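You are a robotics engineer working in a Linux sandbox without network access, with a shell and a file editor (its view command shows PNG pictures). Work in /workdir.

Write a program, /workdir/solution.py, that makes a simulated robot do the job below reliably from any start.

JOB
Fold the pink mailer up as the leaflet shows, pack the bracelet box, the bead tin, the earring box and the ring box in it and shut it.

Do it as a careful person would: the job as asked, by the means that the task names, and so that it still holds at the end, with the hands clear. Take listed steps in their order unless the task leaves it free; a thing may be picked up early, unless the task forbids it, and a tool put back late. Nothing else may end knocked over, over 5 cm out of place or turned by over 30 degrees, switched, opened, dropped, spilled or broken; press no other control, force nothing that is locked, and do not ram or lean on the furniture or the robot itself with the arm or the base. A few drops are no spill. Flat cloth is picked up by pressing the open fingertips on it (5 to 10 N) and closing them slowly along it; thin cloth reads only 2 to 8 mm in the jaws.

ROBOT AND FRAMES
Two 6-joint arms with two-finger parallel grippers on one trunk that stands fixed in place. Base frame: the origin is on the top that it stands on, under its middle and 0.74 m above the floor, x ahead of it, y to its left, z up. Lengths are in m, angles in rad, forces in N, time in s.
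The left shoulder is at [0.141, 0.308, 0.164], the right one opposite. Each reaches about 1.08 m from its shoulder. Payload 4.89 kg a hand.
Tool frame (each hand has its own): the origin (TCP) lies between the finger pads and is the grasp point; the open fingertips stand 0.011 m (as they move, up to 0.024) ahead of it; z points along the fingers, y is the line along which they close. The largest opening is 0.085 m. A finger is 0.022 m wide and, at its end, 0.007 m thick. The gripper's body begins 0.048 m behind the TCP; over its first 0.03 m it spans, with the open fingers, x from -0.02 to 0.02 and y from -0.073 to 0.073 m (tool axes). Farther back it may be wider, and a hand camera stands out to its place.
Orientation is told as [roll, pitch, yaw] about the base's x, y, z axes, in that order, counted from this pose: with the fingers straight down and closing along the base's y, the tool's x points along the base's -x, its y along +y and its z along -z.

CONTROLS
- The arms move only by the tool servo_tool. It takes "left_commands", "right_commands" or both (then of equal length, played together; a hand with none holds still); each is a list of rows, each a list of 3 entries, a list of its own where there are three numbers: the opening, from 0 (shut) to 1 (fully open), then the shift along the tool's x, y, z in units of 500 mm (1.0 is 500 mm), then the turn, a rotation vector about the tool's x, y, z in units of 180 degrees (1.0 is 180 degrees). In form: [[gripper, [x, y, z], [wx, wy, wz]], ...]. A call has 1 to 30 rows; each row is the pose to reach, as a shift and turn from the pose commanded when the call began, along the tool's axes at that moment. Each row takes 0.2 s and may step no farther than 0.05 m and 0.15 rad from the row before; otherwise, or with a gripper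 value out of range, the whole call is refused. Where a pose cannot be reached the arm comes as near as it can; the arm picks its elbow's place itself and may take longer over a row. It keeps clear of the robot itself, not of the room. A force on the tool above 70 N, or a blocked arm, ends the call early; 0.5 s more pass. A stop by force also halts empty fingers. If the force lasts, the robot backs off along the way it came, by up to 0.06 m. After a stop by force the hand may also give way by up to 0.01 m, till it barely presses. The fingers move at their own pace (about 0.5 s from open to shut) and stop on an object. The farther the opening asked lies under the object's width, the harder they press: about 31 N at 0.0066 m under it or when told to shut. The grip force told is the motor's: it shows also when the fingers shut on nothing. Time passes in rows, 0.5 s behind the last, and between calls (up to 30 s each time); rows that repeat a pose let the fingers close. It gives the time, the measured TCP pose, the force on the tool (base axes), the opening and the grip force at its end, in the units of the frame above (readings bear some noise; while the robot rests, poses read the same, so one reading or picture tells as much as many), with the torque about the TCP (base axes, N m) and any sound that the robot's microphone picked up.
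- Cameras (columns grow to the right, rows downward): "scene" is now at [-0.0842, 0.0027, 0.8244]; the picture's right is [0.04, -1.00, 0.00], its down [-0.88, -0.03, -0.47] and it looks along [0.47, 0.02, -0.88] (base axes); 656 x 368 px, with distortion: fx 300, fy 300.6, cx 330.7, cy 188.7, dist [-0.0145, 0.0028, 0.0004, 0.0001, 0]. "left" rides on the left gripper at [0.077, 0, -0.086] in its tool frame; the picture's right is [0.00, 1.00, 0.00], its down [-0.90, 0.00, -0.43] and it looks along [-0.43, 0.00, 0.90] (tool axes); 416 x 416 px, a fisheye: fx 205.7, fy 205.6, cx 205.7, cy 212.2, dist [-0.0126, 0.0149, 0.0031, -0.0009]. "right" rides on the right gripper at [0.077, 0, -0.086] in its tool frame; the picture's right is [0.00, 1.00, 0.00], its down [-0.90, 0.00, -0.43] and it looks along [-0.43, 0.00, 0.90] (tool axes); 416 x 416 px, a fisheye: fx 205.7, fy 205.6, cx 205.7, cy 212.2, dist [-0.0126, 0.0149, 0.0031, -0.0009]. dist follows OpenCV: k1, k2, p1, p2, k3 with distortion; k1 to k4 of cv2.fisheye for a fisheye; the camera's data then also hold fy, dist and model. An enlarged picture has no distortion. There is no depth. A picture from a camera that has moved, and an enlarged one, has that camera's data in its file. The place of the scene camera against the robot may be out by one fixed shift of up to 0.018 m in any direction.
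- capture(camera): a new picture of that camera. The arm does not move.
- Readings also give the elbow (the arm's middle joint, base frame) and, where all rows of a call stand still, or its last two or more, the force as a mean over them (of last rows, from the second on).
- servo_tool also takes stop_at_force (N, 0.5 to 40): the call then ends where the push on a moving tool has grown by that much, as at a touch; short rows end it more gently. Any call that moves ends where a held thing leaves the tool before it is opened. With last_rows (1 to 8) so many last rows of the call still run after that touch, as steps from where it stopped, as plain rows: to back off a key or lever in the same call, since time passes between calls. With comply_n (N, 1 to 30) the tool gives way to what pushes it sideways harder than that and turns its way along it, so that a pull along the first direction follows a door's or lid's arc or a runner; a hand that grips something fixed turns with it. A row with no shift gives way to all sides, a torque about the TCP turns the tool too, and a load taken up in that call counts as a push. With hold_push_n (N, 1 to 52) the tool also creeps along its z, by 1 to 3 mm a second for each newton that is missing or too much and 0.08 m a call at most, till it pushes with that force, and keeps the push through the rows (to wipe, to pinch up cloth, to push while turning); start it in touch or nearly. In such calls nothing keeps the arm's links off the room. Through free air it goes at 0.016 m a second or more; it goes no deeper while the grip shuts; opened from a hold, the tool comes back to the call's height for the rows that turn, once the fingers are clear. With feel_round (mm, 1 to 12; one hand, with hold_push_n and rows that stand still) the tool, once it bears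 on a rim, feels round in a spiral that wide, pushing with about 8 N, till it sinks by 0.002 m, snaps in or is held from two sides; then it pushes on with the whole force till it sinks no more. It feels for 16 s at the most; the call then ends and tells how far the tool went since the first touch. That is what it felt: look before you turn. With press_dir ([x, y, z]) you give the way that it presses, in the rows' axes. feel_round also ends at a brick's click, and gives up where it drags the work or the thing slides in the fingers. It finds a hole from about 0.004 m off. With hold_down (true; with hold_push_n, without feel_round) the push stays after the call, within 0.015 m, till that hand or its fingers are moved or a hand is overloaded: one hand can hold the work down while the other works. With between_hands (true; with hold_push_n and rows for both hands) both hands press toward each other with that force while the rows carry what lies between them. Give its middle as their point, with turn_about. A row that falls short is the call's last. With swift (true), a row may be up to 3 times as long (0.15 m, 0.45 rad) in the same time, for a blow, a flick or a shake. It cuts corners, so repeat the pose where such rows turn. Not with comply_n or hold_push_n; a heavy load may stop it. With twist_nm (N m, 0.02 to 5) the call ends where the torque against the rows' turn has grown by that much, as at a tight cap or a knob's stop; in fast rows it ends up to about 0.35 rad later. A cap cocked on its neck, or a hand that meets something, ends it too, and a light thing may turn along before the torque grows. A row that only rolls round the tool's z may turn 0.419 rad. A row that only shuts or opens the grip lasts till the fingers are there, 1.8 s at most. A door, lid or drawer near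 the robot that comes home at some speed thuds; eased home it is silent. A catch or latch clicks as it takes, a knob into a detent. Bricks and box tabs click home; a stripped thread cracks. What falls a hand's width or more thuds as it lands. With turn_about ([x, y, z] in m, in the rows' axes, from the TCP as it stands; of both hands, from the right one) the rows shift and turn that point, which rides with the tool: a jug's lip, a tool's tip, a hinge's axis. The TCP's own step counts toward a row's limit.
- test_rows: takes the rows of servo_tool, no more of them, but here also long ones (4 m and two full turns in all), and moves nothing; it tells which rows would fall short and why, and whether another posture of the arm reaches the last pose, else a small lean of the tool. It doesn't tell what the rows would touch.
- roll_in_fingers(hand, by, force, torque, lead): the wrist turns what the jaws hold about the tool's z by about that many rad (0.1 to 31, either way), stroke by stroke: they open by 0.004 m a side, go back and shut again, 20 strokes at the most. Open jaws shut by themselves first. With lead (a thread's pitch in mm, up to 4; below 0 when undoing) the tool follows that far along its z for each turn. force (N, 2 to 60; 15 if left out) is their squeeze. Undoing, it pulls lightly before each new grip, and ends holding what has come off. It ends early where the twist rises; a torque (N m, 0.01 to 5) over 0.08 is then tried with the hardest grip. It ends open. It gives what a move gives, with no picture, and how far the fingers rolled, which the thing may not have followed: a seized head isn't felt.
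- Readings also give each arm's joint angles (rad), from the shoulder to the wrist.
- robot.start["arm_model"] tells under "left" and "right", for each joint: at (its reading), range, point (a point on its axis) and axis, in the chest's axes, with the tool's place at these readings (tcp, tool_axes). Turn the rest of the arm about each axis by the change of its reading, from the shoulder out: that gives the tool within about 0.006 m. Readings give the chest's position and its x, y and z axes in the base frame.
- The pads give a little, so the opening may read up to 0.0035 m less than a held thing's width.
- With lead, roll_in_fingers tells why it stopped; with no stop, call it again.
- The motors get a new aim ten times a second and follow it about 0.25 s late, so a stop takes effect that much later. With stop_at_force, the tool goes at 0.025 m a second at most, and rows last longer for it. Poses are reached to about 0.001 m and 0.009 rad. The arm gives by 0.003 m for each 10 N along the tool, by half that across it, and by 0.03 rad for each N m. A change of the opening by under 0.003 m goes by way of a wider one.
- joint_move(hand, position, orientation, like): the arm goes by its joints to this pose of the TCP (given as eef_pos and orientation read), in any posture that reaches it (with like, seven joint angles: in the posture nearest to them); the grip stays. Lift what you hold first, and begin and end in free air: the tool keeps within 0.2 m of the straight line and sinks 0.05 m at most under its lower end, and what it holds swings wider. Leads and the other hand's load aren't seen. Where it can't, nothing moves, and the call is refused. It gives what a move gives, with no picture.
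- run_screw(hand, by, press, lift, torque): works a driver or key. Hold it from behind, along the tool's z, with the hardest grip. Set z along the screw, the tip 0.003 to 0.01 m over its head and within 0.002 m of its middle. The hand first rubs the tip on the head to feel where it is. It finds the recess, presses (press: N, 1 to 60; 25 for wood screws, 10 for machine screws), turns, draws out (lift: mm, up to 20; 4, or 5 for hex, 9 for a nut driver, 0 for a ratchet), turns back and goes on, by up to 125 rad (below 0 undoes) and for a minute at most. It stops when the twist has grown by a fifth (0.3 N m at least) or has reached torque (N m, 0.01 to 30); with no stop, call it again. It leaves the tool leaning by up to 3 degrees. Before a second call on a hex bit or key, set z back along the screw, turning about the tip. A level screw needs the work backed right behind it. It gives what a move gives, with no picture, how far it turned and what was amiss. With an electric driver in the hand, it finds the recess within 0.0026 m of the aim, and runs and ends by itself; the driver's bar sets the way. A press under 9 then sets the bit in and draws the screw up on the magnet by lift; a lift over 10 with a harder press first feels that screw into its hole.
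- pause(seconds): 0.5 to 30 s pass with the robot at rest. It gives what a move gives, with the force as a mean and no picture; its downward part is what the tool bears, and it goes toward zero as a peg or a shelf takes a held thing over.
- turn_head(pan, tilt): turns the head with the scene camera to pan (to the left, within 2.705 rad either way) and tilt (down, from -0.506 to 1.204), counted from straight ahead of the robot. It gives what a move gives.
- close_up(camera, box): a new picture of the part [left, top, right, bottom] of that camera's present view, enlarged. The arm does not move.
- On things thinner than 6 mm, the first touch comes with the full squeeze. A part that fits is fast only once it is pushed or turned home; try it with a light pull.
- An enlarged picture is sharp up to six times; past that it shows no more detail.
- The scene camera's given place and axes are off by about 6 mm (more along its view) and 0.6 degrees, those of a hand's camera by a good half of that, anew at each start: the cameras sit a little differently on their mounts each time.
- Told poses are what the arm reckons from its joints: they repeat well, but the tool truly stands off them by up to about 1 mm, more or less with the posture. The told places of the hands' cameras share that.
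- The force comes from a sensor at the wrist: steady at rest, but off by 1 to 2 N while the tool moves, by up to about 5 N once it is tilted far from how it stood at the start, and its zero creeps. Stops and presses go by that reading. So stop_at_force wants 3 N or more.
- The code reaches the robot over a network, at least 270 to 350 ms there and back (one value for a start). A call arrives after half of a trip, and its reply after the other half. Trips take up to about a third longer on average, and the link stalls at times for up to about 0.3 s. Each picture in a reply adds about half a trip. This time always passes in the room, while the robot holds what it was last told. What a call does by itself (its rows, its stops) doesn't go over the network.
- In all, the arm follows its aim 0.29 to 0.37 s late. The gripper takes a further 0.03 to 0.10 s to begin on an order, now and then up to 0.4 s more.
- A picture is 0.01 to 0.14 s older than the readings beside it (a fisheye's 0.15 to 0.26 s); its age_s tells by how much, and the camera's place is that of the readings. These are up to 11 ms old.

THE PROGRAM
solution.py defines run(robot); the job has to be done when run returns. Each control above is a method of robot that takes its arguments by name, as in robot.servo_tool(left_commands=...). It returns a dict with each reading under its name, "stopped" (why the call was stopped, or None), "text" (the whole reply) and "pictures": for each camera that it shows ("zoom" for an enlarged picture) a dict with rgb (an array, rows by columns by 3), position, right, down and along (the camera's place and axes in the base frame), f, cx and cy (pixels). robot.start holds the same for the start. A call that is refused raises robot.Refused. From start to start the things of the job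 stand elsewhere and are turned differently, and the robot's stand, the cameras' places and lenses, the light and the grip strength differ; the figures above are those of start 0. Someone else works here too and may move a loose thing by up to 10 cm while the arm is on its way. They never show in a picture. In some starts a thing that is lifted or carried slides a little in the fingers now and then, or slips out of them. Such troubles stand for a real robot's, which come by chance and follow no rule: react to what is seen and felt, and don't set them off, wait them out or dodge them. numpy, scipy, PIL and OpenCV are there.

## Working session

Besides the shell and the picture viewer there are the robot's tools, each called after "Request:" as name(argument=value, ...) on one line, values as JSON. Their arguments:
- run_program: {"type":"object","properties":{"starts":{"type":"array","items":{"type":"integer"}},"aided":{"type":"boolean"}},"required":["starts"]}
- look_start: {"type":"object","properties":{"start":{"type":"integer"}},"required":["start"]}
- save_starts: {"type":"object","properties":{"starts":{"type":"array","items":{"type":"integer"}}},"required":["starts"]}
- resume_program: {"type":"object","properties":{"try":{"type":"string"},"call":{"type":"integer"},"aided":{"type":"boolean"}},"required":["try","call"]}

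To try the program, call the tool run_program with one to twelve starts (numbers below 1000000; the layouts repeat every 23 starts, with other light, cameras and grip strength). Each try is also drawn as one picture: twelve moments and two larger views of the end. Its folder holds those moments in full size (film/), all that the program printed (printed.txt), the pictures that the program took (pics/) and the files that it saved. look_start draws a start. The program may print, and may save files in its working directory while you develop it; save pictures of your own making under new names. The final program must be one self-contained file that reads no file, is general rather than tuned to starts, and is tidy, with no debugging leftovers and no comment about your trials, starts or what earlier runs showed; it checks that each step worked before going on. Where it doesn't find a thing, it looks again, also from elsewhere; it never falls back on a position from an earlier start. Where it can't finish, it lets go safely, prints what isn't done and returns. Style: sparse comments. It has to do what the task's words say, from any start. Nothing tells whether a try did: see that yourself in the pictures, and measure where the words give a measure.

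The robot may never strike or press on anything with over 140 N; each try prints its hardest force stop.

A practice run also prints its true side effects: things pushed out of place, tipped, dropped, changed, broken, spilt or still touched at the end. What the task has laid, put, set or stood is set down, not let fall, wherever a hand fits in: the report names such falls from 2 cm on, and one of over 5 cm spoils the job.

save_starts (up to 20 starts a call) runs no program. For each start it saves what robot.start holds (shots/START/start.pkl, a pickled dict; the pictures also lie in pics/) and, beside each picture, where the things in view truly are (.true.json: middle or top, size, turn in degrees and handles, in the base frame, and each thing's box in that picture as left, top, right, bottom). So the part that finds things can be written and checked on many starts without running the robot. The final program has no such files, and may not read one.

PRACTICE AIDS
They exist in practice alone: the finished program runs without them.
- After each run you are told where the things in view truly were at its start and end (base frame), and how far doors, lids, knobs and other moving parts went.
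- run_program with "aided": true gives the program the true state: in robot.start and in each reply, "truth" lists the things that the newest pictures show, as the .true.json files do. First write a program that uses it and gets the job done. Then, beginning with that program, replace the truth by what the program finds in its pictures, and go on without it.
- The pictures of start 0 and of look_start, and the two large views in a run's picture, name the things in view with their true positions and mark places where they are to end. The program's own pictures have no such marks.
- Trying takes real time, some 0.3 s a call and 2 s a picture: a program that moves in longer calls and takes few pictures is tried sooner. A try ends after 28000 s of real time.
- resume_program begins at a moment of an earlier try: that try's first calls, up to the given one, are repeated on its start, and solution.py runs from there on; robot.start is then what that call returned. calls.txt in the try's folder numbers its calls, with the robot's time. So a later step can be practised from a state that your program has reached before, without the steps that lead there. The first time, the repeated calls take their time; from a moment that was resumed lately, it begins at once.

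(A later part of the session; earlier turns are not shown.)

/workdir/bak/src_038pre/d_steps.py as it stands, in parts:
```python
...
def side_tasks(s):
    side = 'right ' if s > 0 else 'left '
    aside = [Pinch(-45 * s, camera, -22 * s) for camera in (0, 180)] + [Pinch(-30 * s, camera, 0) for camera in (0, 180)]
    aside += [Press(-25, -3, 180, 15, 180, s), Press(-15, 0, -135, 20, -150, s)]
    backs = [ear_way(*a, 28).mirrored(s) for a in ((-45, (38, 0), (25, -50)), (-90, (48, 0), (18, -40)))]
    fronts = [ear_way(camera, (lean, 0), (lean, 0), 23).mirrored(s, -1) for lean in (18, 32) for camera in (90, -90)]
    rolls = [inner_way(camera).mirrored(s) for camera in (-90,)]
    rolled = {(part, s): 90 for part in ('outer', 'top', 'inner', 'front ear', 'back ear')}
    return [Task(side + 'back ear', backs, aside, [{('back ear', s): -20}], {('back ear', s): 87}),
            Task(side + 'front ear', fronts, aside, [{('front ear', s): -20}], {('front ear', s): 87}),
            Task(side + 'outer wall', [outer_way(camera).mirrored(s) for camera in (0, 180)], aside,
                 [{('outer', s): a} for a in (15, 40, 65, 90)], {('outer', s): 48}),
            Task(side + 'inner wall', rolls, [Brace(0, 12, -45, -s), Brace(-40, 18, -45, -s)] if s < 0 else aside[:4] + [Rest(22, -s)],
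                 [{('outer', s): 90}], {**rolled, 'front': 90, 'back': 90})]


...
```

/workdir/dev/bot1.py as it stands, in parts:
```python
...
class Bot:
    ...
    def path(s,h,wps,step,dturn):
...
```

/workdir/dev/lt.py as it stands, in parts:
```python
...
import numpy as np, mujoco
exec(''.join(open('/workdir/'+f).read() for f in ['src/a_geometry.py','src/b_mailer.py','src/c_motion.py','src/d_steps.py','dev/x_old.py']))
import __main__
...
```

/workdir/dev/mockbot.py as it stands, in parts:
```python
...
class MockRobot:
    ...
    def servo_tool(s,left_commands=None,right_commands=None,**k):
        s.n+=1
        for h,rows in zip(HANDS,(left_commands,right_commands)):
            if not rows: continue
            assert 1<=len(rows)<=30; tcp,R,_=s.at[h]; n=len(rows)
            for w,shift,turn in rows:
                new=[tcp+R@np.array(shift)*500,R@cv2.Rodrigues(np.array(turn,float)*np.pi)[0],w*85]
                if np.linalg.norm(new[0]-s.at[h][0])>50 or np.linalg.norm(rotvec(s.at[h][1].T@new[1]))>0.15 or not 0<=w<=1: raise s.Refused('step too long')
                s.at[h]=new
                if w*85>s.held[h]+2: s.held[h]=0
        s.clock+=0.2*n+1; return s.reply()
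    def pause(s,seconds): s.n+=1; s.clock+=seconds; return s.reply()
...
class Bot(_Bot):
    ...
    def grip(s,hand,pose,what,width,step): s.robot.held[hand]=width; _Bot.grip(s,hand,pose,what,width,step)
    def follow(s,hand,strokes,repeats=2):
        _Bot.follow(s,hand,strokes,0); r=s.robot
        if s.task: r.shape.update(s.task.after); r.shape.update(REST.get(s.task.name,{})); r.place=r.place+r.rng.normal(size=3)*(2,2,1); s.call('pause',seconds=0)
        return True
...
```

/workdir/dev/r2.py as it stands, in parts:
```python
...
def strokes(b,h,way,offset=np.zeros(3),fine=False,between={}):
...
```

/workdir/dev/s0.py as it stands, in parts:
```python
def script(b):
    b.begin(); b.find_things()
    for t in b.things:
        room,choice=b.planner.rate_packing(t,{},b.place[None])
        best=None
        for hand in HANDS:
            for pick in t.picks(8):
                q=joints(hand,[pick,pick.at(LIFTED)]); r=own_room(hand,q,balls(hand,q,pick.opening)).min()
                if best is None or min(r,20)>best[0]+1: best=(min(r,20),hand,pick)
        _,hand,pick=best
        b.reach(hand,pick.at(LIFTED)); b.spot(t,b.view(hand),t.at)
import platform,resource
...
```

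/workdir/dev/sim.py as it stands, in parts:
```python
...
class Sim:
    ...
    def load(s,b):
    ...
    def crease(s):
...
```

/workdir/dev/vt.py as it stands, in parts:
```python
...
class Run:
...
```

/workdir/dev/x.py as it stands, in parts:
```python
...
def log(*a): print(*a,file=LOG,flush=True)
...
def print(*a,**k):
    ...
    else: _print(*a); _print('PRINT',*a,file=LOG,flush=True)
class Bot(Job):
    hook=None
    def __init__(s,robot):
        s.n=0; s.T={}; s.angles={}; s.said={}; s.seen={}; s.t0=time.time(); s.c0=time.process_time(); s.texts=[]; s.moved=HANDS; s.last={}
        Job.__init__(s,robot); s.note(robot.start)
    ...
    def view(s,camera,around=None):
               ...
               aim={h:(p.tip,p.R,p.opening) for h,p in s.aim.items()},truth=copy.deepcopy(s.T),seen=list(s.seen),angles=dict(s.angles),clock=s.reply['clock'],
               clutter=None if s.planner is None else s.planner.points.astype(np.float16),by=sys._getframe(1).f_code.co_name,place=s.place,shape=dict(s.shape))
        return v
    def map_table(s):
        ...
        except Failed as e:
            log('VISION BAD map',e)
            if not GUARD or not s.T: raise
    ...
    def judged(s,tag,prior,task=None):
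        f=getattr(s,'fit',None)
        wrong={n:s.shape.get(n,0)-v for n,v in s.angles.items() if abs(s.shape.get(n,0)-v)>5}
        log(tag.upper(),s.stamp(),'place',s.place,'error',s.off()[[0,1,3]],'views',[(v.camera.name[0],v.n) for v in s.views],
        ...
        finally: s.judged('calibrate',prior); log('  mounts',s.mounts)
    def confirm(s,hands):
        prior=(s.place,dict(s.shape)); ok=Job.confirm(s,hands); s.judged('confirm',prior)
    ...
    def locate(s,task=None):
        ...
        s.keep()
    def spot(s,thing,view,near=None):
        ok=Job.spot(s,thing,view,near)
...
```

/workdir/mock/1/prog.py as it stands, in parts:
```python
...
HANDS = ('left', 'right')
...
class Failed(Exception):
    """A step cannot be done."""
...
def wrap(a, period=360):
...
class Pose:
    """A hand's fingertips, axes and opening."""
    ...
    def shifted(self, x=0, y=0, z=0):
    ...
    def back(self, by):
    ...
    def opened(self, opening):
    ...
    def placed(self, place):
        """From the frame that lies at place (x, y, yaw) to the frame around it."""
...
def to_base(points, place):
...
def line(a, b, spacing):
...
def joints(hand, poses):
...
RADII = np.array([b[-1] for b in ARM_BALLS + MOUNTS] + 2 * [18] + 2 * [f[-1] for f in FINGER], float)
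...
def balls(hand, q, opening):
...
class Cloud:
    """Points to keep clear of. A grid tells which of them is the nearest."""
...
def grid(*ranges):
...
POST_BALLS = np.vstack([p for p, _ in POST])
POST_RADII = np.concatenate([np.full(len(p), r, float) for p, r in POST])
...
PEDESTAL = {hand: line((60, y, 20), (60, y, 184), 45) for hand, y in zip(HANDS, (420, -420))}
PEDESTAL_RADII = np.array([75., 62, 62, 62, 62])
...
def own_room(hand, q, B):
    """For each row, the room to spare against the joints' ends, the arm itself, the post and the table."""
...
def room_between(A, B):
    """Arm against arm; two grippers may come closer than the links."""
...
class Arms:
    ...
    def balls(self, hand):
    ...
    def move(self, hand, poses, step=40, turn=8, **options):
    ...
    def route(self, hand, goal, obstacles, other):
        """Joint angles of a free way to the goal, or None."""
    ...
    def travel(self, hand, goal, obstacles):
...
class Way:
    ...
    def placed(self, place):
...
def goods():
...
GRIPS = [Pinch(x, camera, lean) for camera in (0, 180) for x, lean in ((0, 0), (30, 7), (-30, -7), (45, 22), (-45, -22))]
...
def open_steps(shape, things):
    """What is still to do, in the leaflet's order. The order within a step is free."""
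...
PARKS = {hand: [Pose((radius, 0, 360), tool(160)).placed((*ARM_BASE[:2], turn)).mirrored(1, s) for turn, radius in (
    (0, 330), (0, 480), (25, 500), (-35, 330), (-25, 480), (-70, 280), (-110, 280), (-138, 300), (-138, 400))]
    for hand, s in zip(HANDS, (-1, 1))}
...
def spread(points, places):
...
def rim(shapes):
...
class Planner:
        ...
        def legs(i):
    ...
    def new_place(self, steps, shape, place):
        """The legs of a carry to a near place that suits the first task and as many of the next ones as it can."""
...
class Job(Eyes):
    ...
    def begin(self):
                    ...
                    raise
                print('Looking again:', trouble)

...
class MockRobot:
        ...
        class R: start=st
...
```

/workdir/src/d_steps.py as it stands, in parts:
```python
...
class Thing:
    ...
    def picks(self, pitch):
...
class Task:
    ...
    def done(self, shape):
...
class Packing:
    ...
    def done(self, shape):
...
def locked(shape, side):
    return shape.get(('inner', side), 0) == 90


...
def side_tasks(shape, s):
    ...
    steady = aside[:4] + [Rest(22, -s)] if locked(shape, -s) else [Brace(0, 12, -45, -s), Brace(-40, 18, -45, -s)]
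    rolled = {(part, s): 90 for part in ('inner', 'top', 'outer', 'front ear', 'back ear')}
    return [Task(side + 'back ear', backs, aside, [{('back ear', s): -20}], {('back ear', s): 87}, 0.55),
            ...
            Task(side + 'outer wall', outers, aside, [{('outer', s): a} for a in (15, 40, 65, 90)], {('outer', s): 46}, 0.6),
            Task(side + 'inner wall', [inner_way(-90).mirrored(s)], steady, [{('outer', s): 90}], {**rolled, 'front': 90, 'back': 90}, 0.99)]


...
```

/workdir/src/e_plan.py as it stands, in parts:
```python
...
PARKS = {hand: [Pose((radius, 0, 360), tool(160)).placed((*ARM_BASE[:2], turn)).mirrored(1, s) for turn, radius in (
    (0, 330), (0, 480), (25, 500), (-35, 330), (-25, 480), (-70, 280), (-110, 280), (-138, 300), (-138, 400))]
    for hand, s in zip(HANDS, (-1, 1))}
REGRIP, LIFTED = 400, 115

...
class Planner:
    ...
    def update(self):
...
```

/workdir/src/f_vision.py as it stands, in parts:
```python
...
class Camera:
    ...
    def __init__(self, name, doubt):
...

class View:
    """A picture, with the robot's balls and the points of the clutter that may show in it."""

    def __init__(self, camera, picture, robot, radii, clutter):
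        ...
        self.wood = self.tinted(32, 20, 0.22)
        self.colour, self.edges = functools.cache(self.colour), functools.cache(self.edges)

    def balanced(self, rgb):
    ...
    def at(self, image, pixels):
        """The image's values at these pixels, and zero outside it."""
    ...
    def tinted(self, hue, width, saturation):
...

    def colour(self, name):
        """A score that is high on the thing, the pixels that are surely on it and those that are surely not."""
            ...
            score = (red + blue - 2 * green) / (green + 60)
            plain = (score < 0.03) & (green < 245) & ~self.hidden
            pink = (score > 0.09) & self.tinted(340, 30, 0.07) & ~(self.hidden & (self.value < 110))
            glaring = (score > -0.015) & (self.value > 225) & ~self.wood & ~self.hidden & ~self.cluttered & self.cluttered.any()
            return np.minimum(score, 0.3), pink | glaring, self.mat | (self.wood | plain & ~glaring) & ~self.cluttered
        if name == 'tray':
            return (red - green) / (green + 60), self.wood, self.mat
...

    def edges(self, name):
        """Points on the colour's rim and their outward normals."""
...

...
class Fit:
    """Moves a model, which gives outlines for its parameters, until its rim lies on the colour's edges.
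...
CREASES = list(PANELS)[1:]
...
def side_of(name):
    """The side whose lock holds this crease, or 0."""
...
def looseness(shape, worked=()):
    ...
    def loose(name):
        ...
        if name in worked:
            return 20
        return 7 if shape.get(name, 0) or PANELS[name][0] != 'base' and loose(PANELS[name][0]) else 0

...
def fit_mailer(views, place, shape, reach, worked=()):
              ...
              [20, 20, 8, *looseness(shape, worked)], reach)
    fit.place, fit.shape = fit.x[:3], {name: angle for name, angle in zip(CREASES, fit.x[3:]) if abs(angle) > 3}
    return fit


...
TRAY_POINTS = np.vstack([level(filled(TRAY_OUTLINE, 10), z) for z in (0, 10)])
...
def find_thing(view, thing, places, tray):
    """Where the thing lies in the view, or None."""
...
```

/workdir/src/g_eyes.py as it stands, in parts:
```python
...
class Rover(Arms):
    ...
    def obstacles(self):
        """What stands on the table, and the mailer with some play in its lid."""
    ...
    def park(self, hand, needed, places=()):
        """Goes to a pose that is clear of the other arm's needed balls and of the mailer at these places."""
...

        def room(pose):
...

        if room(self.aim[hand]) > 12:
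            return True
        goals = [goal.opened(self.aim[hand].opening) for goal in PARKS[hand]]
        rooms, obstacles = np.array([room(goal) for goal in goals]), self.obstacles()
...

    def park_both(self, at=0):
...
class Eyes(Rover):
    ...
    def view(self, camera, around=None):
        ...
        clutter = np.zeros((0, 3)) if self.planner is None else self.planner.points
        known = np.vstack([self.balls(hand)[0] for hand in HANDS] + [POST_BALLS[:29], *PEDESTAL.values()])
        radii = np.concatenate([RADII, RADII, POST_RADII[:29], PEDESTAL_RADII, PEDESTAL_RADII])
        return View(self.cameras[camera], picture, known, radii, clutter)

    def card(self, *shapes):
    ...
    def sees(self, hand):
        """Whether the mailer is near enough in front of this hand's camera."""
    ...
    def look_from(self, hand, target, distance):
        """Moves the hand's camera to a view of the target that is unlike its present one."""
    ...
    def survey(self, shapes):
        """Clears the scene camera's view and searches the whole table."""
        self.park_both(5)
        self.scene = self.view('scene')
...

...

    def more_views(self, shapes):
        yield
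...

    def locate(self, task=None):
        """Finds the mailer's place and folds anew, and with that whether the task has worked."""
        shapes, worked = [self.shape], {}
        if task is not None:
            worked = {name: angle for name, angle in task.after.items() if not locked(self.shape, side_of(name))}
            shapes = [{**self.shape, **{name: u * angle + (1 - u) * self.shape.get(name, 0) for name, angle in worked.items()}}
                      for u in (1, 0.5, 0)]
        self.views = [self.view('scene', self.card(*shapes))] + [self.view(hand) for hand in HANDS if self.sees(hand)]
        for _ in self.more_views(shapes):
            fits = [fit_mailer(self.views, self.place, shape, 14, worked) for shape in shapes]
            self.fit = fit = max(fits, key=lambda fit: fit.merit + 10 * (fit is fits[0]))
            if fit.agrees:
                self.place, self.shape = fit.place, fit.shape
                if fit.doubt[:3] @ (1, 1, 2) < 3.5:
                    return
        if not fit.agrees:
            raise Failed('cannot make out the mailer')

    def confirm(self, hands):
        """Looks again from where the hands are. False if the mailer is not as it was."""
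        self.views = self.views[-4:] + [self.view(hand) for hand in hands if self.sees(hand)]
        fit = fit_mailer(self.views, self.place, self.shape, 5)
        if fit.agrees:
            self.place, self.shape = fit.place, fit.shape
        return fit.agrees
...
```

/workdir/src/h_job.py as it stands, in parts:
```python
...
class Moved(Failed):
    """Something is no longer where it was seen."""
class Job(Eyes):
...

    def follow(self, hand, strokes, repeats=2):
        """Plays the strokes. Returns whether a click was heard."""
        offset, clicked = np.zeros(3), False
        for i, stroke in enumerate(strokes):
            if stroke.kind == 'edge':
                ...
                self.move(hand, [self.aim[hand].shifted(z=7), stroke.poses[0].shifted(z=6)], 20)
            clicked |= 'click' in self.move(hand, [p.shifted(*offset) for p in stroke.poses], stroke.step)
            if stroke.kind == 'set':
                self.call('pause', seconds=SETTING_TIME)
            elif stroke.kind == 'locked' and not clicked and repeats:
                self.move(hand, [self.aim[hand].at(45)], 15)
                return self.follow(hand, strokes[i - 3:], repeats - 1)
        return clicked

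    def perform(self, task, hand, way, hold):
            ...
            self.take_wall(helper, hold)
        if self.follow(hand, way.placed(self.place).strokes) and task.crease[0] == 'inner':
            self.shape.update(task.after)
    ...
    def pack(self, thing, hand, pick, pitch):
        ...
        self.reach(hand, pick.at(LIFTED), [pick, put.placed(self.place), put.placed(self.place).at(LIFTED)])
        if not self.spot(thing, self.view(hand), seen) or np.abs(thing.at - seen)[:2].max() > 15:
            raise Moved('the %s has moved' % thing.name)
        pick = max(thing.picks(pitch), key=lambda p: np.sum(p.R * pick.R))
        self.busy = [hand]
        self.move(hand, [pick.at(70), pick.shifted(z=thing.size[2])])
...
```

View /workdir/m1.png

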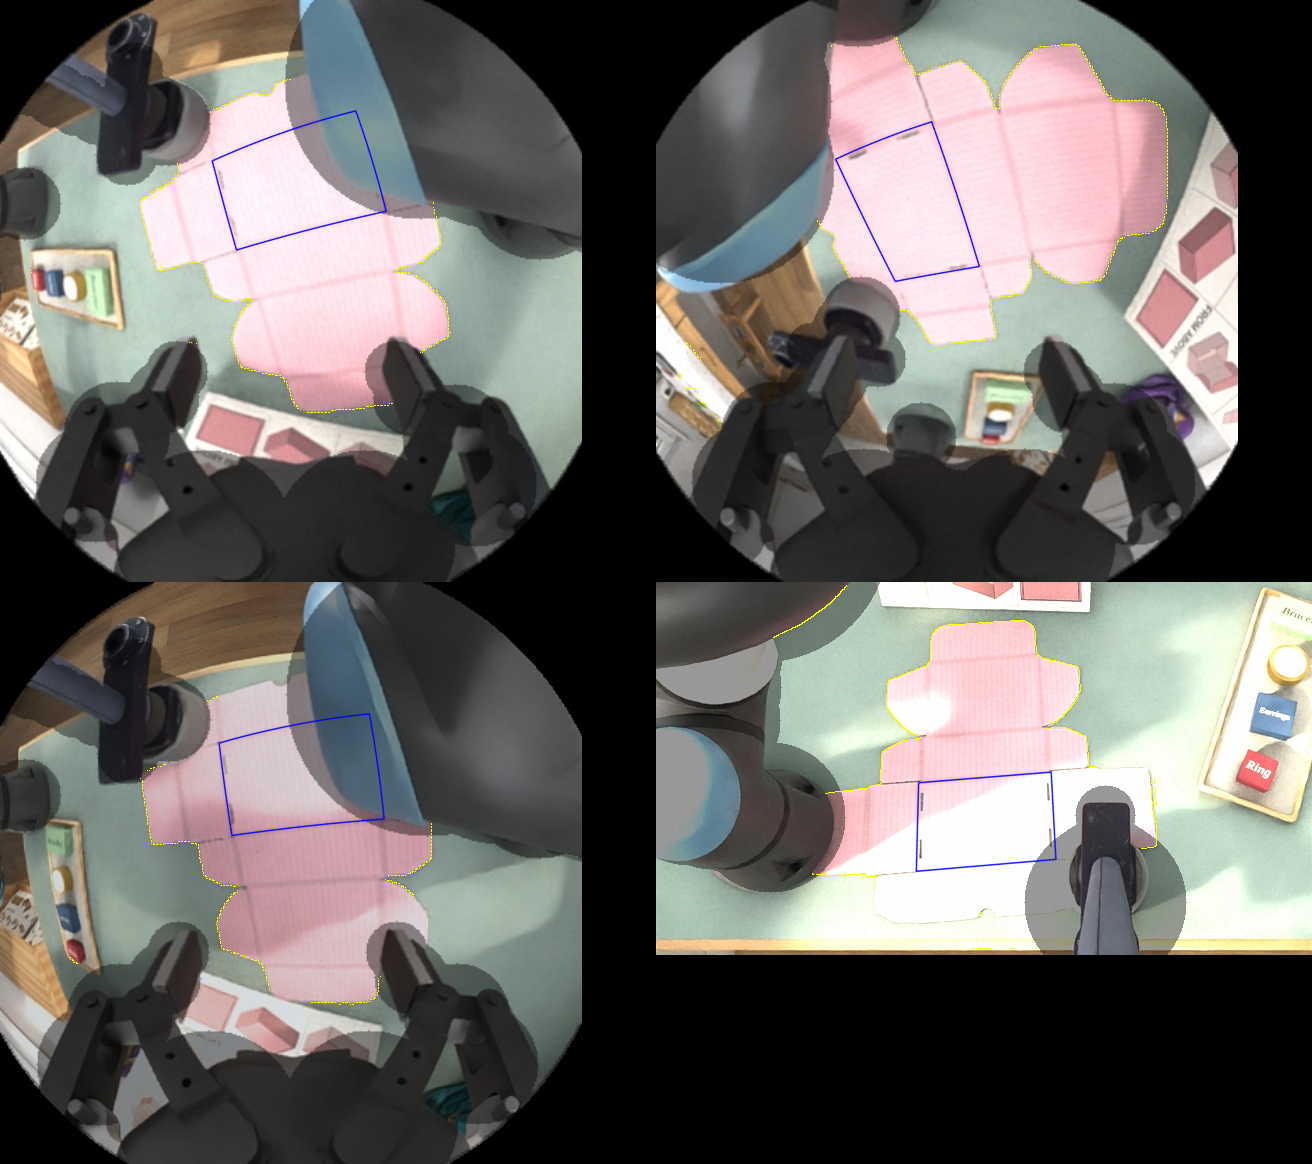

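```bash
cd /workdir; python3 - <<'EOF'
def edit(p,*pairs):
    s=open(p).read()
    for a,b in pairs:
        assert a in s,(p,a)
        s=s.replace(a,b)
    open(p,'w').write(s)
edit('src/f_vision.py',
("""            pink = (score > 0.09) & self.tinted(340, 30, 0.07) & ~(self.hidden & (self.value < 110))
            glaring = (score > -0.015) & (self.value > 225) & ~self.wood & ~self.hidden & ~self.cluttered & self.cluttered.any()
            return np.minimum(score, 0.3), pink | glaring, self.mat | (self.wood | plain & ~glaring) & ~self.cluttered
""","""            pink = (score > 0.09) & self.tinted(340, 30, 0.07)
            glaring = (score > -0.015) & (self.value > 0.82 * self.value.max()) & ~self.wood & ~self.cluttered & self.cluttered.any()
            return np.minimum(score, 0.3), (pink | glaring) & ~self.hidden, self.mat | (self.wood | plain & ~glaring) & ~self.cluttered
"""),
("plain = (score < 0.03) & (green < 245) & ~self.hidden","plain = (score < 0.03) & (green < 0.9 * self.value.max()) & ~self.hidden"),
("""    fit.place, fit.shape = fit.x[:3], {name: angle for name, angle in zip(CREASES, fit.x[3:]) if abs(angle) > 3}
""","""    fit.place, fit.shape = fit.x[:3], {name: a for name, a in {**shape, **dict(zip(CREASES, fit.x[3:]))}.items() if abs(a) > 3}
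"""))
edit('src/d_steps.py',
("    return shape.get(('inner', side), 0) == 90\n","    return ('tabs', side) in shape\n"),
("rolled = {(part, s): 90 for part in ('inner', 'top', 'outer', 'front ear', 'back ear')}","rolled = {(part, s): 90 for part in ('tabs', 'inner', 'top', 'outer', 'front ear', 'back ear')}"),
("{**rolled, 'front': 90, 'back': 90}, 0.99)]","{**rolled, 'front': 90, 'back': 90})]"))
s=open('src/g_eyes.py').read()
a=s.index("    def more_views"); b=s.index("    def confirm")
s=s[:a]+'''    def locate(self, task=None):
        """Finds the mailer's place and folds anew, and with that whether the task has worked. Looks on till that is clear."""
        worked = {name: a for name, a in (task.after if task else {}).items() if name in CREASES and not locked(self.shape, side_of(name))}
        shapes = [{**self.shape, **{name: u * a + (1 - u) * self.shape.get(name, 0) for name, a in worked.items()}}
                  for u in ((1, 0.5, 0) if worked else (1,))]
        self.views = [self.view('scene', self.card(*shapes))] + [self.view(hand) for hand in HANDS if self.sees(hand)]
        for next_look in ('scene', *HANDS, None):
            fits = [fit_mailer(self.views, self.place, shape, 14, worked) for shape in shapes]
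            fit = max(fits, key=lambda other: other.merit + 10 * (other is fits[0]))
            if fit.agrees:
                self.place, self.shape = fit.place, fit.shape
                rivals = [other for other in fits if task and task.done(other.shape) != task.done(fit.shape) and other.merit > fit.merit - 25]
                if next_look is None or fit.doubt[:3] @ (1, 1, 2) < 3.5 and not rivals:
                    return
            if next_look in HANDS:
                self.views += self.look_from(next_look, to_base((0, 30, 50), self.place), 290)
            elif fit.agrees:
                self.park_both(ASIDE)
                self.views.append(self.view('scene', self.card(*shapes)))
            elif next_look:
                self.survey(shapes)
        raise Failed('cannot make out the mailer')

'''+s[b:]
s=s.replace("self.park_both(5)","self.park_both(ASIDE)")
a=s.index("    def spot(")
s=s[:a]+'''    def spot(self, thing, view, near):
        """Searches the view for the thing, round the points near."""
        places = grid(*map(np.arange, near.min(0)[:2] - 130, near.max(0)[:2] + 130, (5, 5)))
        thing.at = find_thing(view, thing, places[cKDTree(near[:, :2]).query(places)[0] < 130], self.tray)
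        self.planner.update()
        return thing.at is not None

    def find_things(self):
        """Looks for what is missing: on the tray, then as far as the mailer, and then with the hands' cameras."""
        tray = to_base(TRAY_POINTS * 1.15, self.tray)
        between = np.vstack([line((*self.tray[:2], 0), (*self.place[:2], 0), 20), tray, self.card()])

        def views():
            self.park_both(ASIDE)
            yield self.view('scene', tray), tray
            yield self.view('scene', between), between
            targets = [to_base((0, y, 0), self.tray) for y in (0, 110, -110)] + [between[10], to_base((0, 0, 40), self.place)]
            for hand, target in itertools.product(sorted(HANDS, reverse=self.tray[1] < 0), targets):
                yield from ((view, between) for view in self.look_from(hand, target, 280))

        missing = [thing for thing in self.things if thing.at is None and not thing.packed]
        for view, near in views() if missing else ():
            missing = [thing for thing in missing if not self.spot(thing, view, near)]
            if not missing:
                return
        if missing:
            raise Failed('cannot find the ' + missing[0].name)
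'''
open('src/g_eyes.py','w').write(s)
edit('src/e_plan.py',("REGRIP, LIFTED = 400, 115","ASIDE, REGRIP, LIFTED = 5, 400, 115"))
edit('src/h_job.py',
('''        """Plays the strokes. Returns whether a click was heard."""
        offset, clicked = np.zeros(3), False
''','''        """Plays the strokes. Returns how many clicks were heard."""
        offset = np.zeros(3)
'''),
("def follow(self, hand, strokes, repeats=2):","def follow(self, hand, strokes, repeats=2, clicks=0):"),
("clicked |= 'click' in self.move(hand, [p.shifted(*offset) for p in stroke.poses], stroke.step)","clicks += self.move(hand, [p.shifted(*offset) for p in stroke.poses], stroke.step).count('click')"),
("and not clicked and repeats:","and clicks < 2 and repeats:"),
("return self.follow(hand, strokes[i - 3:], repeats - 1)\n        return clicked","return self.follow(hand, strokes[i - 3:], repeats - 1, clicks)\n        return clicks"),
("task.crease[0] == 'inner'","task.crease not in CREASES"),
("""        if not self.spot(thing, self.view(hand), seen) or np.abs(thing.at - seen)[:2].max() > 15:
            raise Moved('the %s has moved' % thing.name)
        pick = max(thing.picks(pitch), key=lambda p: np.sum(p.R * pick.R))
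""","""        if not self.spot(thing, self.view(hand), seen[None]):
            raise Failed('the %s is no longer to be seen' % thing.name)
        if np.abs(thing.at - seen)[:2].max() > 15 or not thing.round and abs(wrap(thing.at[2] - seen[2], thing.symmetry)) > 20:
            raise Failed('the %s has moved' % thing.name)
        pick = max(thing.picks(pitch), key=lambda p: np.sum(p.R * pick.R))
"""))
edit('dev/x.py',("def spot(s,thing,view,near=None):","def spot(s,thing,view,near):"),
("        f=getattr(s,'fit',None)\n","        f=FITS and max(FITS[-(3 if task and task.after and tag=='locate' else 1):],key=lambda f:f.merit)\n"),
("class Bot(Job):","FITS=[]\n_Fit=Fit\nclass Fit(_Fit):\n    def __init__(s,views,name,*a):\n        _Fit.__init__(s,views,name,*a)\n        if name=='mailer': FITS.append(s)\nclass Bot(Job):"))
edit('dev/mockbot.py',("def follow(s,hand,strokes,repeats=2):","def follow(s,hand,strokes,*a):"),("        return True\n","        return 2\n"))
EOF
sed -i 's/b.view(hand),t.at)/b.view(hand),t.at[None])/' dev/s0.py
(dev/py dev/mock.py - 1 > m1.log 2>&1 &  dev/py dev/mock.py - 12 > m2.log 2>&1; wait); cat m1.log m2.log; grep -v '^  [0-9]' mock/1/log.txt | sed 's/| true.*//' | cut -c1-230 | tail -70
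```

```text
Trying again: the right hand missed the front wall
Trying again: the right hand missed the front wall
Trying again: the right hand missed the front wall
Trying again: the right hand missed the front wall
Trying again: the right hand missed the front wall
FAILED the back wall would not go
1 clock 180 pictures 27 calls 86 real 71 MB 276
Trying again: the right hand missed the front wall
Trying again: the right hand missed the front wall
Trying again: the right hand missed the front wall
Trying again: the right hand missed the front wall
Trying again: the right hand missed the front wall
FAILED the back wall would not go
12 clock 153 pictures 27 calls 80 real 91 MB 291
  map tray [ 257.8 -185.2   97.9] error [10.8  4.8  0.2]
  map leaflet [506.4 178.5 281.1] error [12.4  5.5  0.1]
  map tray [ 247.3 -189.5   97.9] error [0.3 0.5 0.1]
  map leaflet [492.3 172.6 281.1] error [-1.7 -0.4  0.1]
CALIBRATE 17 t37/6/6 place [ 56.  175.  254.1] error [-0.  -0.1 -0.1] views [('s', 6), ('l', 8), ('l', 10), ('r', 15), ('r', 17)] met [1457.  898. 1486. 1373. 1356.] missed [ 0. 39.  0.  0.  4.] doubt [0.2 0.3 0.3] | wrong  
  mounts {'left': array([-1.7,  1.3,  1.4,  0.1,  0.1,  0.1]), 'right': array([-1.5, -0.1, -0.4,  0.2, -0. , -0.2]), 'scene': array([ 1.9,  3.9,  2.7, -0.4,  0.3,  0. ])}
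  spot scene 21 bracelet box [ 130.7 -205.6    6.     6.2] error [ 0.7  0.4 -0.   0.2]
  spot scene 21 bead tin [ 206.7 -195.5    0.     6. ] error [0.7 0.5 0.  0. ]
  spot scene 21 earring box [ 285.6 -184.4   11.9    6.1] error [ 0.6  0.6 -0.1  0.1]
  spot scene 21 ring box [ 364.5 -173.3    4.5    6.1] error [0.5 0.7 0.5 0.1]
CHOOSE 21 t48/7/7 front wall room 5 ('left', 9, 0, 'Press')
CONFIRM 31 t78/9/8 place [ 55.9 175.  254.1] error [ 0.   0.1 -0.1] views [('l', 8), ('l', 10), ('r', 15), ('r', 17), ('l', 30), ('r', 31)] met [ 899. 1488. 1375. 1361.  459. 1025.] missed [39.  0.  0.  1. 19.  8.] doubt [0.1 0.2 
LOCATE 45 t107/9/9 place [ 55.5 177.  252.5] error [ 0.   0.1 -0.1] views [('s', 43), ('l', 44), ('r', 45)] met [761. 635. 988.] missed [14.  3.  7.] doubt [0.2 0.3 0.1] | wrong  
CHOOSE 45 t107/10/10 back wall room -3 ('right', 0, 13, 'Press')
CARRY 45 t107/20/20 right 2 4 [ 55.5 177.  252.5] -> [115.5 157.  232.5]
CONFIRM 51 t130/23/23 place [ 55.4 177.  252.5] error [ 0.1  0.2 -0.1] views [('s', 43), ('l', 44), ('r', 45), ('r', 51)] met [ 761.  635.  991. 1125.] missed [14.  3.  4.  4.] doubt [0.2 0.2 0.1] | wrong  
PRINT Trying again: the right hand missed the front wall
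LOCATE 56 t136/24/24 place [ 55.5 177.  252.5] error [ 0.1  0.1 -0.1] views [('s', 55), ('r', 56)] met [ 402. 1125.] missed [0. 3.] doubt [0.3 0.4 0.1] | wrong  
CHOOSE 56 t136/24/24 back wall room -3 ('right', 0, 13, 'Press')
CARRY 56 t136/35/35 right 2 4 [ 55.5 177.  252.5] -> [115.5 157.  232.5]
CONFIRM 58 t138/35/35 place [ 55.4 177.  252.6] error [ 0.1  0.3 -0.1] views [('s', 55), ('r', 56), ('r', 58)] met [ 402. 1129. 1128.] missed [0. 3. 6.] doubt [0.2 0.3 0.1] | wrong  
PRINT Trying again: the right hand missed the front wall
LOCATE 63 t145/36/36 place [ 55.5 177.  252.5] error [ 0.1  0.1 -0.1] views [('s', 62), ('r', 63)] met [ 399. 1137.] missed [0. 9.] doubt [0.3 0.4 0.1] | wrong  
CHOOSE 63 t145/36/36 back wall room -3 ('right', 0, 13, 'Press')
CARRY 63 t145/47/46 right 2 4 [ 55.5 177.  252.5] -> [115.5 157.  232.5]
CONFIRM 65 t147/47/47 place [ 55.4 177.  252.5] error [ 0.   0.2 -0.1] views [('s', 62), ('r', 63), ('r', 65)] met [ 399. 1136. 1129.] missed [0. 9. 6.] doubt [0.2 0.3 0.1] | wrong  
PRINT Trying again: the right hand missed the front wall
LOCATE 70 t153/47/47 place [ 55.5 177.  252.5] error [ 0.1  0.2 -0.1] views [('s', 69), ('r', 70)] met [ 395. 1125.] missed [0. 7.] doubt [0.3 0.4 0.1] | wrong  
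CHOOSE 70 t153/48/48 back wall room -3 ('right', 0, 13, 'Press')
CARRY 70 t153/58/58 right 2 4 [ 55.5 177.  252.5] -> [115.5 157.  232.5]
CONFIRM 72 t156/59/58 place [ 55.4 177.  252.6] error [ 0.1  0.3 -0.1] views [('s', 69), ('r', 70), ('r', 72)] met [ 395. 1124. 1126.] missed [0. 7. 3.] doubt [0.2 0.3 0.1] | wrong  
PRINT Trying again: the right hand missed the front wall
LOCATE 77 t162/59/58 place [ 55.5 177.  252.6] error [ 0.1  0.2 -0.1] views [('s', 76), ('r', 77)] met [ 392. 1129.] missed [0. 4.] doubt [0.3 0.4 0.1] | wrong  
CHOOSE 77 t162/60/59 back wall room -3 ('right', 0, 13, 'Press')
CARRY 77 t162/70/69 right 2 4 [ 55.5 177.  252.6] -> [115.5 157.  232.6]
CONFIRM 79 t164/70/70 place [ 55.4 177.  252.6] error [ 0.1  0.2 -0.1] views [('s', 76), ('r', 77), ('r', 79)] met [ 392. 1129. 1128.] missed [0. 4. 5.] doubt [0.2 0.3 0.1] | wrong  
PRINT Trying again: the right hand missed the front wall
LOCATE 84 t170/71/70 place [ 55.5 177.  252.5] error [ 0.1  0.1 -0.1] views [('s', 83), ('r', 84)] met [ 391. 1130.] missed [1. 4.] doubt [0.3 0.4 0.1] | wrong  
PRINT FAILED the back wall would not go
END 84 t170/71/70
```

```bash
cd /workdir; python3 - <<'EOF'
p='dev/mockbot.py'; s=open(p).read()
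s=s.replace("                if w*85>s.held[h]+2: s.held[h]=0\n","            if w*85>s.held[h]+2: s.held[h]=0\n")
open(p,'w').write(s)
EOF
cat > dev/sum.py <<'EOF'
"""short summary of logs: dev/py dev/sum.py dirs..."""
import sys,re
for d in sys.argv[1:]:
    out=d.split('/')[-1]+':'
    for l in open(d+'/log.txt'):
        if l.startswith('CHOOSE'):
            m=re.match(r"CHOOSE (\d+) t(\S+) (.*) room (\S+) (.*)",l); last=m; out+=' %s(%s)'%(''.join(w[0] for w in m[3].split()),m[4])
        elif l.startswith('CARRY'): out+=' C'+l.split()[3][0]
        elif l.startswith('SHOVE'): out+=' S'
        elif l.startswith('PRINT'): out+=' <%s>'%l[6:].strip().replace('Trying again: ','').replace('Looking again: ','L ')[:70]
        elif l.startswith('VISION BAD'): out+=' !'+l[11:].strip()[:28].replace(' ','')
        elif l.startswith('REFUSED'): out+=' '+l.strip()[:80]
        elif l.startswith('END'): out+=' '+l.strip()
    print(out)
EOF
(dev/py dev/mock.py - 1 5 > m1.log 2>&1 &  dev/py dev/mock.py - 12 0 > m2.log 2>&1; wait); grep clock m1.log m2.log; dev/py dev/sum.py mock/{1,5,12,0}
```

```text
m1.log:1 clock 338 pictures 51 calls 160 real 72 MB 387
m1.log:5 clock 969 pictures 123 calls 455 real 99 MB 636
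m2.log:12 clock 791 pictures 111 calls 391 real 61 MB 481
m2.log:0 clock 889 pictures 118 calls 429 real 78 MB 593
1: fw(5) bw(-3) Cr bw(14) rbe(-20) Cl rbe(13) rfe(25) lfe(3) lbe(-20) Cr <no free way for the right arm> lbe(-20) Cr <no free way for the right arm> lbe(-20) Cr <no free way for the right arm> lbe(-20) Cr <no free way for the right arm> lbe(-20) Cr <no free way for the right arm> <FAILED the left back ear would not go> END 160 t332/72/71
5: fw(-20) S fw(7) bw(-16) Cr bw(8) rfe(12) lfe(12) rbe(-20) Cr rbe(13) lbe(11) low(9) row(11) liw(10) riw(10) lw(-5) Cr rw(17) lw(25) t(25) bb(18) !locatecannotfindthemaile bt(25) !confirm !locatecannotfindthemaile eb(21) !confirm !locatecannotfindthemaile rb(14) !confirm !locatecannotmakeoutthem l(-20) Cr !confirm !locatecannotmakeoutthem l(24) !confirm <The mailer is folded, packed and shut.> END 452 t959/99/98
12: fw(25) bw(-8) Cr bw(18) lbe(17) rfe(7) lfe(21) rbe(-20) Cr rbe(18) low(15) row(13) liw(17) riw(20) rw(18) lw(19) t(21) bb(19) bt(19) !confirm !locatecannotmakeoutthem eb(21) !confirm !locatecannotmakeoutthem rb(21) !confirm l(20) <The mailer is folded, packed and shut.> END 389 t781/61/61
0: fw(-4) fw(-4) fw(-4) bw(-20) Cr bw(12) rfe(11) lbe(15) lfe(25) rbe(-20) Cr rbe(18) low(4) row(15) riw(17) liw(1) Cr liw(14) rw(19) lw(19) t(22) bb(15) bt(23) !confirm !locatecannotmakeoutthem eb(22) !confirm !locatecannotmakeoutthem rb(25) !confirm l(24) <The mailer is folded, packed and shut.> END 427 t879/78/77
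```

```bash
cd /workdir; python3 - <<'EOF'
def edit(p,*pairs):
    s=open(p).read()
    for a,b in pairs:
        assert a in s,(p,a)
        s=s.replace(a,b)
    open(p,'w').write(s)
edit('src/f_vision.py',
("        self.colour, self.edges = functools.cache(self.colour), functools.cache(self.edges)\n","        self.remembered = {}\n"),
("class View:\n",'''def remembered(method):
    def recall(self, name):
        if (method, name) not in self.remembered:
            self.remembered[method, name] = method(self, name)
        return self.remembered[method, name]

    return recall


class View:
'''),
("    def colour(self, name):","    @remembered\n    def colour(self, name):"),
("    def edges(self, name):","    @remembered\n    def edges(self, name):"))
edit('src/g_eyes.py',
("""        known = np.vstack([self.balls(hand)[0] for hand in HANDS] + [POST_BALLS[:29], *PEDESTAL.values()])
        radii = np.concatenate([RADII, RADII, POST_RADII[:29], PEDESTAL_RADII, PEDESTAL_RADII])
        return View(self.cameras[camera], picture, known, radii, clutter)
""","""        return View(self.cameras[camera], picture, *self.screens(), clutter)

    def screens(self):
        \"\"\"Balls and their radii round what may hide the mailer: the robot, and the things that it holds or has packed.\"\"\"
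        things = [to_base(thing.spot + (0, y, 12), self.place) for thing in self.things if thing.packed for y in (-15, 15)]
        things += [self.aim[self.load[0]].tip] if self.load else []
        return (np.vstack([self.balls(hand)[0] for hand in HANDS] + [POST_BALLS[:29], *PEDESTAL.values(), *things]),
                np.concatenate([RADII, RADII, POST_RADII[:29], PEDESTAL_RADII, PEDESTAL_RADII, np.full(len(things), 38)]))
"""))
edit('dev/x.py',("clutter=None if s.planner","screens=s.screens(),clutter=None if s.planner"))
edit('dev/vt.py',("        v=View(","        known,radii=d.get('screens',(known,radii))\n        v=View("))
EOF
grep -n -A12 'CHOOSE.*left back ear' mock/1/log.txt | head -16 | cut -c1-200; grep -n -B12 'CHOOSE.*left back ear' mock/1/log.txt | head -12 | cut -c1-200
```

```text
114:CHOOSE 148 t323/35/35 left back ear room -20 None
115-CARRY 148 t323/38/38 right 8 14 [120.2 133.2 339.3] -> [240.2 133.2 469.3]
116-  150 t332/40/40 travel [0 0 0 -0]  | r[ 448.3 -421.8  360. ] F[0. 0. 0.] w30
117-PRINT Trying again: no free way for the right arm
118-LOCATE 152 t332/42/42 place [120.3 133.3 339.3] error [-0.  -0.1 -0.1] views [('s', 151), ('l', 152)] met [1266.  867.] missed [ 8. 48.] doubt [0.2 0.2 0.1] | wrong  | true f=87 b=81 l=-30 rfe=87 
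119:CHOOSE 152 t332/42/42 left back ear room -20 None
120-CARRY 152 t332/45/45 right 8 14 [120.3 133.3 339.3] -> [240.3 133.3 469.3]
121-PRINT Trying again: no free way for the right arm
122-LOCATE 154 t332/49/49 place [120.3 133.3 339.3] error [-0.1 -0.1 -0.1] views [('s', 153), ('l', 154)] met [1268.  860.] missed [ 9. 50.] doubt [0.2 0.2 0.1] | wrong  | true f=87 b=81 l=-30 rfe=87 
123:CHOOSE 154 t332/49/49 left back ear room -20 None
124-CARRY 154 t332/52/52 right 8 14 [120.3 133.3 339.3] -> [240.3 133.3 469.3]
125-PRINT Trying again: no free way for the right arm
126-LOCATE 156 t332/57/56 place [120.3 133.3 339.3] error [-0.1 -0.  -0.1] views [('s', 155), ('l', 156)] met [1267.  865.] missed [11. 47.] doubt [0.2 0.2 0.1] | wrong  | true f=87 b=81 l=-30 rfe=87 
127:CHOOSE 156 t332/57/56 left back ear room -20 None
128-CARRY 156 t332/60/59 right 8 14 [120.3 133.3 339.3] -> [240.3 133.3 469.3]
129-PRINT Trying again: no free way for the right arm
102-CHOOSE 131 t288/34/33 left front ear room 3 ('left', 1, 0, 'Pinch')
103-  133 t297/34/33 travel [-0 0 0 -0]  | r[ 71.2 -75.3  91.8] F[0. 0. 0.] w34
104-  134 t299/34/33 travel [-0 0 0 -0]  | l[-178.5  -88.    72.1] F[0. 0. 0.] w0
105-CONFIRM 136 t299/34/34 place [118.1 134.6 339.5] error [ 0.1  0.1 -0.1] views [('l', 125), ('r', 126), ('s', 129), ('l', 131), ('l', 135), ('r', 136)] met [1032.  855.  952. 1504.  745.  779.] mis
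106-  137 t302/34/34 take_wall [0 0 0 -0]  | r[ 45.  -57.4  28.9] F[0. 0. 0.] w34
107-  138 t304/34/34 grip [0 0 0 -0]  | r[ 44.9 -57.4  28.7] F[0. 0. 0.] w3
108-  139 t306/34/34 follow [0 0 0 -0]  | l[-126.  -86.   15.] F[0. 0. 0.] w0
109-  140 t309/34/34 follow [0 0 0 -0]  | l[-54. -23.  15.] F[0. 0. 0.] w0
110-  142 t320/34/34 follow [0 0 0 -0]  | l[-97.8 -26.  100.6] F[0. 0. 0.] w0
111-  144 t322/34/34 let_go [2 -0 0 -0] lfe=87 | r[ 45.  -57.4  28.9] F[0. 0. 0.] w30
112-  145 t323/34/34 let_go [2 -0 0 -0]  | r[ 71.2 -60.8  93.7] F[0. 0. 0.] w30
113-LOCATE 148 t323/35/35 place [120.2 133.2 339.3] error [ 0.1  0.1 -0. ] views [('s', 146), ('l', 147), ('r', 148)] met [1041.  867.  674.] missed [16. 21.  2.] doubt [0.2 0.2 0.1] | wrong  | true f
```

```bash
cd /workdir; cat > dev/st.py <<'EOF'
"""a Rover restored from a recorded state, without a robot"""
from vt import *
def restored(name,n):
    st=Run(name).states[n]; r=Rover.__new__(Rover); r.aim={h:Pose(*v) for h,v in st['aim'].items()}; r.load=None; r.random=np.random.default_rng(0)
    r.shape,r.place,r.things=st['shape'],st['place'],goods()
    for t,(at,packed) in zip(r.things,st['things']): t.at,t.packed=at,packed
    r.planner=Planner(st['clutter'].astype(float),st['table'],r.things)
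    def play(paths,**k):
        for h,p in paths.items(): print('  play',h,len(p),p[-1].tip); r.aim[h]=p[-1]
    r.play=play
    return r
EOF
dev/py -c "
from st import *
r=restored('mock/1',152); legs=r.planner.new_place(open_steps(r.shape,r.things),r.shape,r.place); hand,grip,path=legs[0]; print(hand,GRIPS.index(grip),path[[0,-1]],len(legs))
along=[grip.at(87).placed(p) for p in path]; goal=along[0].opened(34).back(70); print(r.aim['left'].tip,r.aim['right'].tip)
poses=[goal]+along; needed=balls(hand,joints(hand,poses),0); print(joints(hand,[goal]),joints(hand,[r.aim[hand]]))
card=Cloud(spread(rim([r.shape]),path).reshape(-1,3))
for p in [r.aim['left']]+PARKS['left']:
    B=balls('left',joints('left',[p]),0); print(p.tip,card.room(B),room_between(needed,B).min())
print(r.park('left',needed,path)); print(r.travel(hand,goal,r.obstacles()))
"
```

```text
right 8 [[120.3 133.3 339.3]
 [240.3 133.3 469.3]] 1
[ 17.4 144.5 100.6] [ 390. -420.  360.]
[[ 48.7   4.9 122.7 122.2  68.4  67.8]] [[-24.  -25.4 104.   78.5  90.   -4. ]]
[ 17.4 144.5 100.6] [-7.6] 43.144592
[390. 420. 360.] [-46.9] 10.489365
[540. 420. 360.] [-46.9] 22.72174
[513.2 208.7 360. ] [-42.8] 73.68773
[330.3 609.3 360. ] [-14.] -26.068832
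[495.  622.9 360. ] [-47.1] -20.980263
[155.8 683.1 360. ] [56.4] -56.21615
[-35.8 683.1 360. ] [108.4] 29.624146
[-162.9  620.7  360. ] [129.3] 112.73593
[-237.3  687.7  360. ] [126.6] 129.52443
False
  play right 15 [165.4  51.2  93.7]
True
```

```bash
cd /workdir; dev/py -c "
from st import *
r=restored('mock/1',152); h='left'; ob=r.obstacles(); p=r.aim[h]; other=r.balls('right')
print(joints(h,[p]),joints(h,[PARKS[h][0]]),p.R[:,2])
for g in [p]+[p.at(z) for z in (150,220,300)]+[p.back(70),p.back(160),PARKS[h][0],PARKS[h][6]]:
    q=joints(h,[g]); B=balls(h,q,0); each=ob.room(B[...,None,:],RADII[:,None])[0]-16; print(g.tip,q[0],own_room(h,q,B),each.min().round(),each.argmin(),room_between(B,other))
for i in range(9): print(i,r.route(h,PARKS[h][i],ob,other) is not None,end='; ')
"
```

```text
[[ 86.6 -27.6 148.3 128.2 106.4 -24.9]] [[-24.  -25.4 103.9  78.5  90.   -4. ]] [ 0.3 -0.1 -1. ]
[ 17.4 144.5 100.6] [ 86.6 -27.6 148.3 128.2 106.4 -24.9] [60.7] 28.0 45 [295.1]
[ 17.4 144.5 150. ] [ 86.6 -32.6 142.3 117.2 106.4 -24.9] [59.4] 55.0 0 [277.2]
[ 17.4 144.5 220. ] [ 86.6 -35.8 133.  104.6 106.4 -24.9] [59.8] 55.0 0 [261.3]
[ 17.4 144.5 300. ] [ 86.6 -36.1 121.3  92.7 106.4 -24.9] [59.4] 55.0 0 [248.5]
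[ -2.9 152.  167.2] [ 91.4 -33.3 139.5 112.3 107.  -20. ] [62.] 60.0 0 [280.9]
[-29.  161.7 252.8] [ 97.6 -34.7 126.9  96.3 107.5 -13.5] [62.] 67.0 0 [278.1]
[390. 420. 360.] [-24.  -25.4 103.9  78.5  90.   -4. ] [62.] -66.0 1 [277.]
[-35.8 683.1 360. ] [-138.6  -33.   107.4   74.4   90.    -8.6] [62.] 64.0 0 [435.9]
0 False; 1 False; 2 False; 3 False; 4 False; 5 False; 6 False; 7 False; 8 False; 
```

```bash
cd /workdir; python3 - <<'EOF'
def edit(p,*pairs):
    s=open(p).read()
    for a,b in pairs:
        assert a in s,(p,a)
        s=s.replace(a,b)
    open(p,'w').write(s)
edit('src/e_plan.py',("(-138, 300), (-138, 400))]","(-138, 300), (-138, 400),\n    (60, 330), (135, 330), (160, 360))]"))
EOF
cat > dev/mocks.sh <<'EOF'
cd /workdir; echo "$@" | tr ' ' '\n' | xargs -P2 -I{} dev/py dev/mock.py - {} 2>&1 | grep -E 'clock|Error' | sort -n | tr '\n' ';'; echo; dev/py dev/sum.py $(for l in "$@"; do echo mock/$l; done)
EOF
bash dev/mocks.sh 1 2 3 4 5 6 7 8 9 10
```

```text
1 clock 803 pictures 112 calls 408 real 85 MB 242;2 clock 762 pictures 104 calls 381 real 70 MB 238;3 clock 812 pictures 112 calls 411 real 97 MB 284;4 clock 744 pictures 102 calls 373 real 78 MB 254;5 clock 867 pictures 112 calls 420 real 108 MB 309;6 clock 818 pictures 114 calls 416 real 104 MB 266;7 clock 893 pictures 127 calls 466 real 108 MB 234;8 clock 772 pictures 107 calls 389 real 96 MB 263;9 clock 856 pictures 120 calls 434 real 121 MB 287;10 clock 817 pictures 120 calls 420 real 110 MB 236;
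1: fw(4) bw(-3) Cr bw(14) rbe(-20) Cl rbe(13) rfe(25) lfe(3) lbe(-20) Cr lbe(17) low(16) row(-20) Cr row(20) riw(15) liw(1) Cr liw(25) rw(13) lw(16) t(25) bb(14) bt(25) eb(25) rb(25) l(18) <The mailer is folded, packed and shut.> END 406 t793/85/83
2: !thing fw(25) bw(-11) Cr bw(19) rbe(11) rfe(12) lfe(12) lbe(-20) Cl lbe(21) low(19) row(18) liw(17) riw(18) rw(19) lw(18) t(19) bb(14) bt(19) eb(17) rb(19) l(8) <The mailer is folded, packed and shut.> END 379 t751/70/69
3: !thing fw(-20) S fw(12) bw(-15) Cl bw(12) rbe(-20) Cr rbe(9) rfe(10) lbe(9) lfe(4) low(3) row(9) liw(8) riw(-20) Cr riw(12) rw(7) lw(12) t(25) bb(16) bt(25) eb(25) rb(25) l(-14) Cr l(10) <The mailer is folded, packed and shut.> END 409 t802/97/94
4: fw(25) bw(-20) Cr bw(25) rbe(21) rfe(19) lfe(17) lbe(-20) Cl lbe(21) low(18) row(17) liw(14) riw(25) rw(25) lw(25) t(25) bb(14) bt(25) eb(21) rb(25) l(18) <The mailer is folded, packed and shut.> END 371 t734/78/76
5: fw(-20) S fw(7) bw(-16) Cr bw(8) rfe(12) lfe(12) rbe(-20) Cr rbe(13) lbe(11) low(9) row(11) liw(10) riw(10) lw(-5) Cr rw(17) lw(25) t(25) bb(18) bt(25) eb(21) rb(14) l(-20) Cr l(24) <The mailer is folded, packed and shut.> END 417 t857/108/106
6: fw(-20) S fw(12) bw(-20) Cr bw(12) rbe(-20) Cl rbe(17) rfe(8) lbe(-20) Cr lbe(19) lfe(18) low(19) row(-20) Cr row(18) liw(19) riw(8) rw(-5) Cr rw(25) lw(20) t(25) bb(15) bt(25) !locatecannotfindthemaile eb(25) !confirm rb(25) l(5) <The mailer is folded, packed and shut.> END 414 t808/104/102
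7: fw(-20) S fw(6) bw(-20) Cr bw(2) rbe(-20) Cl rbe(18) rfe(7) lbe(-20) Cl lfe(24) lbe(-2) Cr lbe(5) row(12) low(-20) Cr low(22) riw(1) Cl liw(10) riw(-1) Cr riw(15) lw(9) rw(-20) Cr rw(25) t(10) bb(9) bt(24) eb(24) rb(20) l(-20) Cr l(24) <The mailer is folded, packed and shut.> END 463 t879/107/94
8: !tray !thing fw(25) bw(-17) Cr bw(13) rfe(7) lbe(12) lfe(13) rbe(-20) Cr rbe(14) low(5) row(14) liw(14) riw(12) rw(14) lw(16) t(17) bb(14) bt(19) eb(19) rb(19) l(-1) Cr l(18) <The mailer is folded, packed and shut.> END 387 t761/96/87
9: !thing fw(-5) S fw(11) bw(-12) Cr bw(10) rbe(-20) Cr rbe(9) rfe(17) lfe(5) lbe(-2) Cr lbe(10) low(9) row(8) liw(14) riw(-20) Cr riw(17) lw(18) rw(25) t(25) bb(15) bt(25) eb(25) rb(25) !confirm l(-20) Cr l(23) <The mailer is folded, packed and shut.> END 432 t846/120/101
10: fw(-20) S fw(3) bw(-20) Cl bw(9) rbe(-20) Cl rbe(19) rfe(17) lbe(-20) Cr lbe(5) lfe(5) low(6) row(17) liw(6) riw(-20) Cr riw(12) rw(14) lw(18) t(21) bb(17) bt(18) eb(18) !confirm rb(18) l(-9) Cr l(21) <The mailer is folded, packed and shut.> END 418 t807/110/91
```

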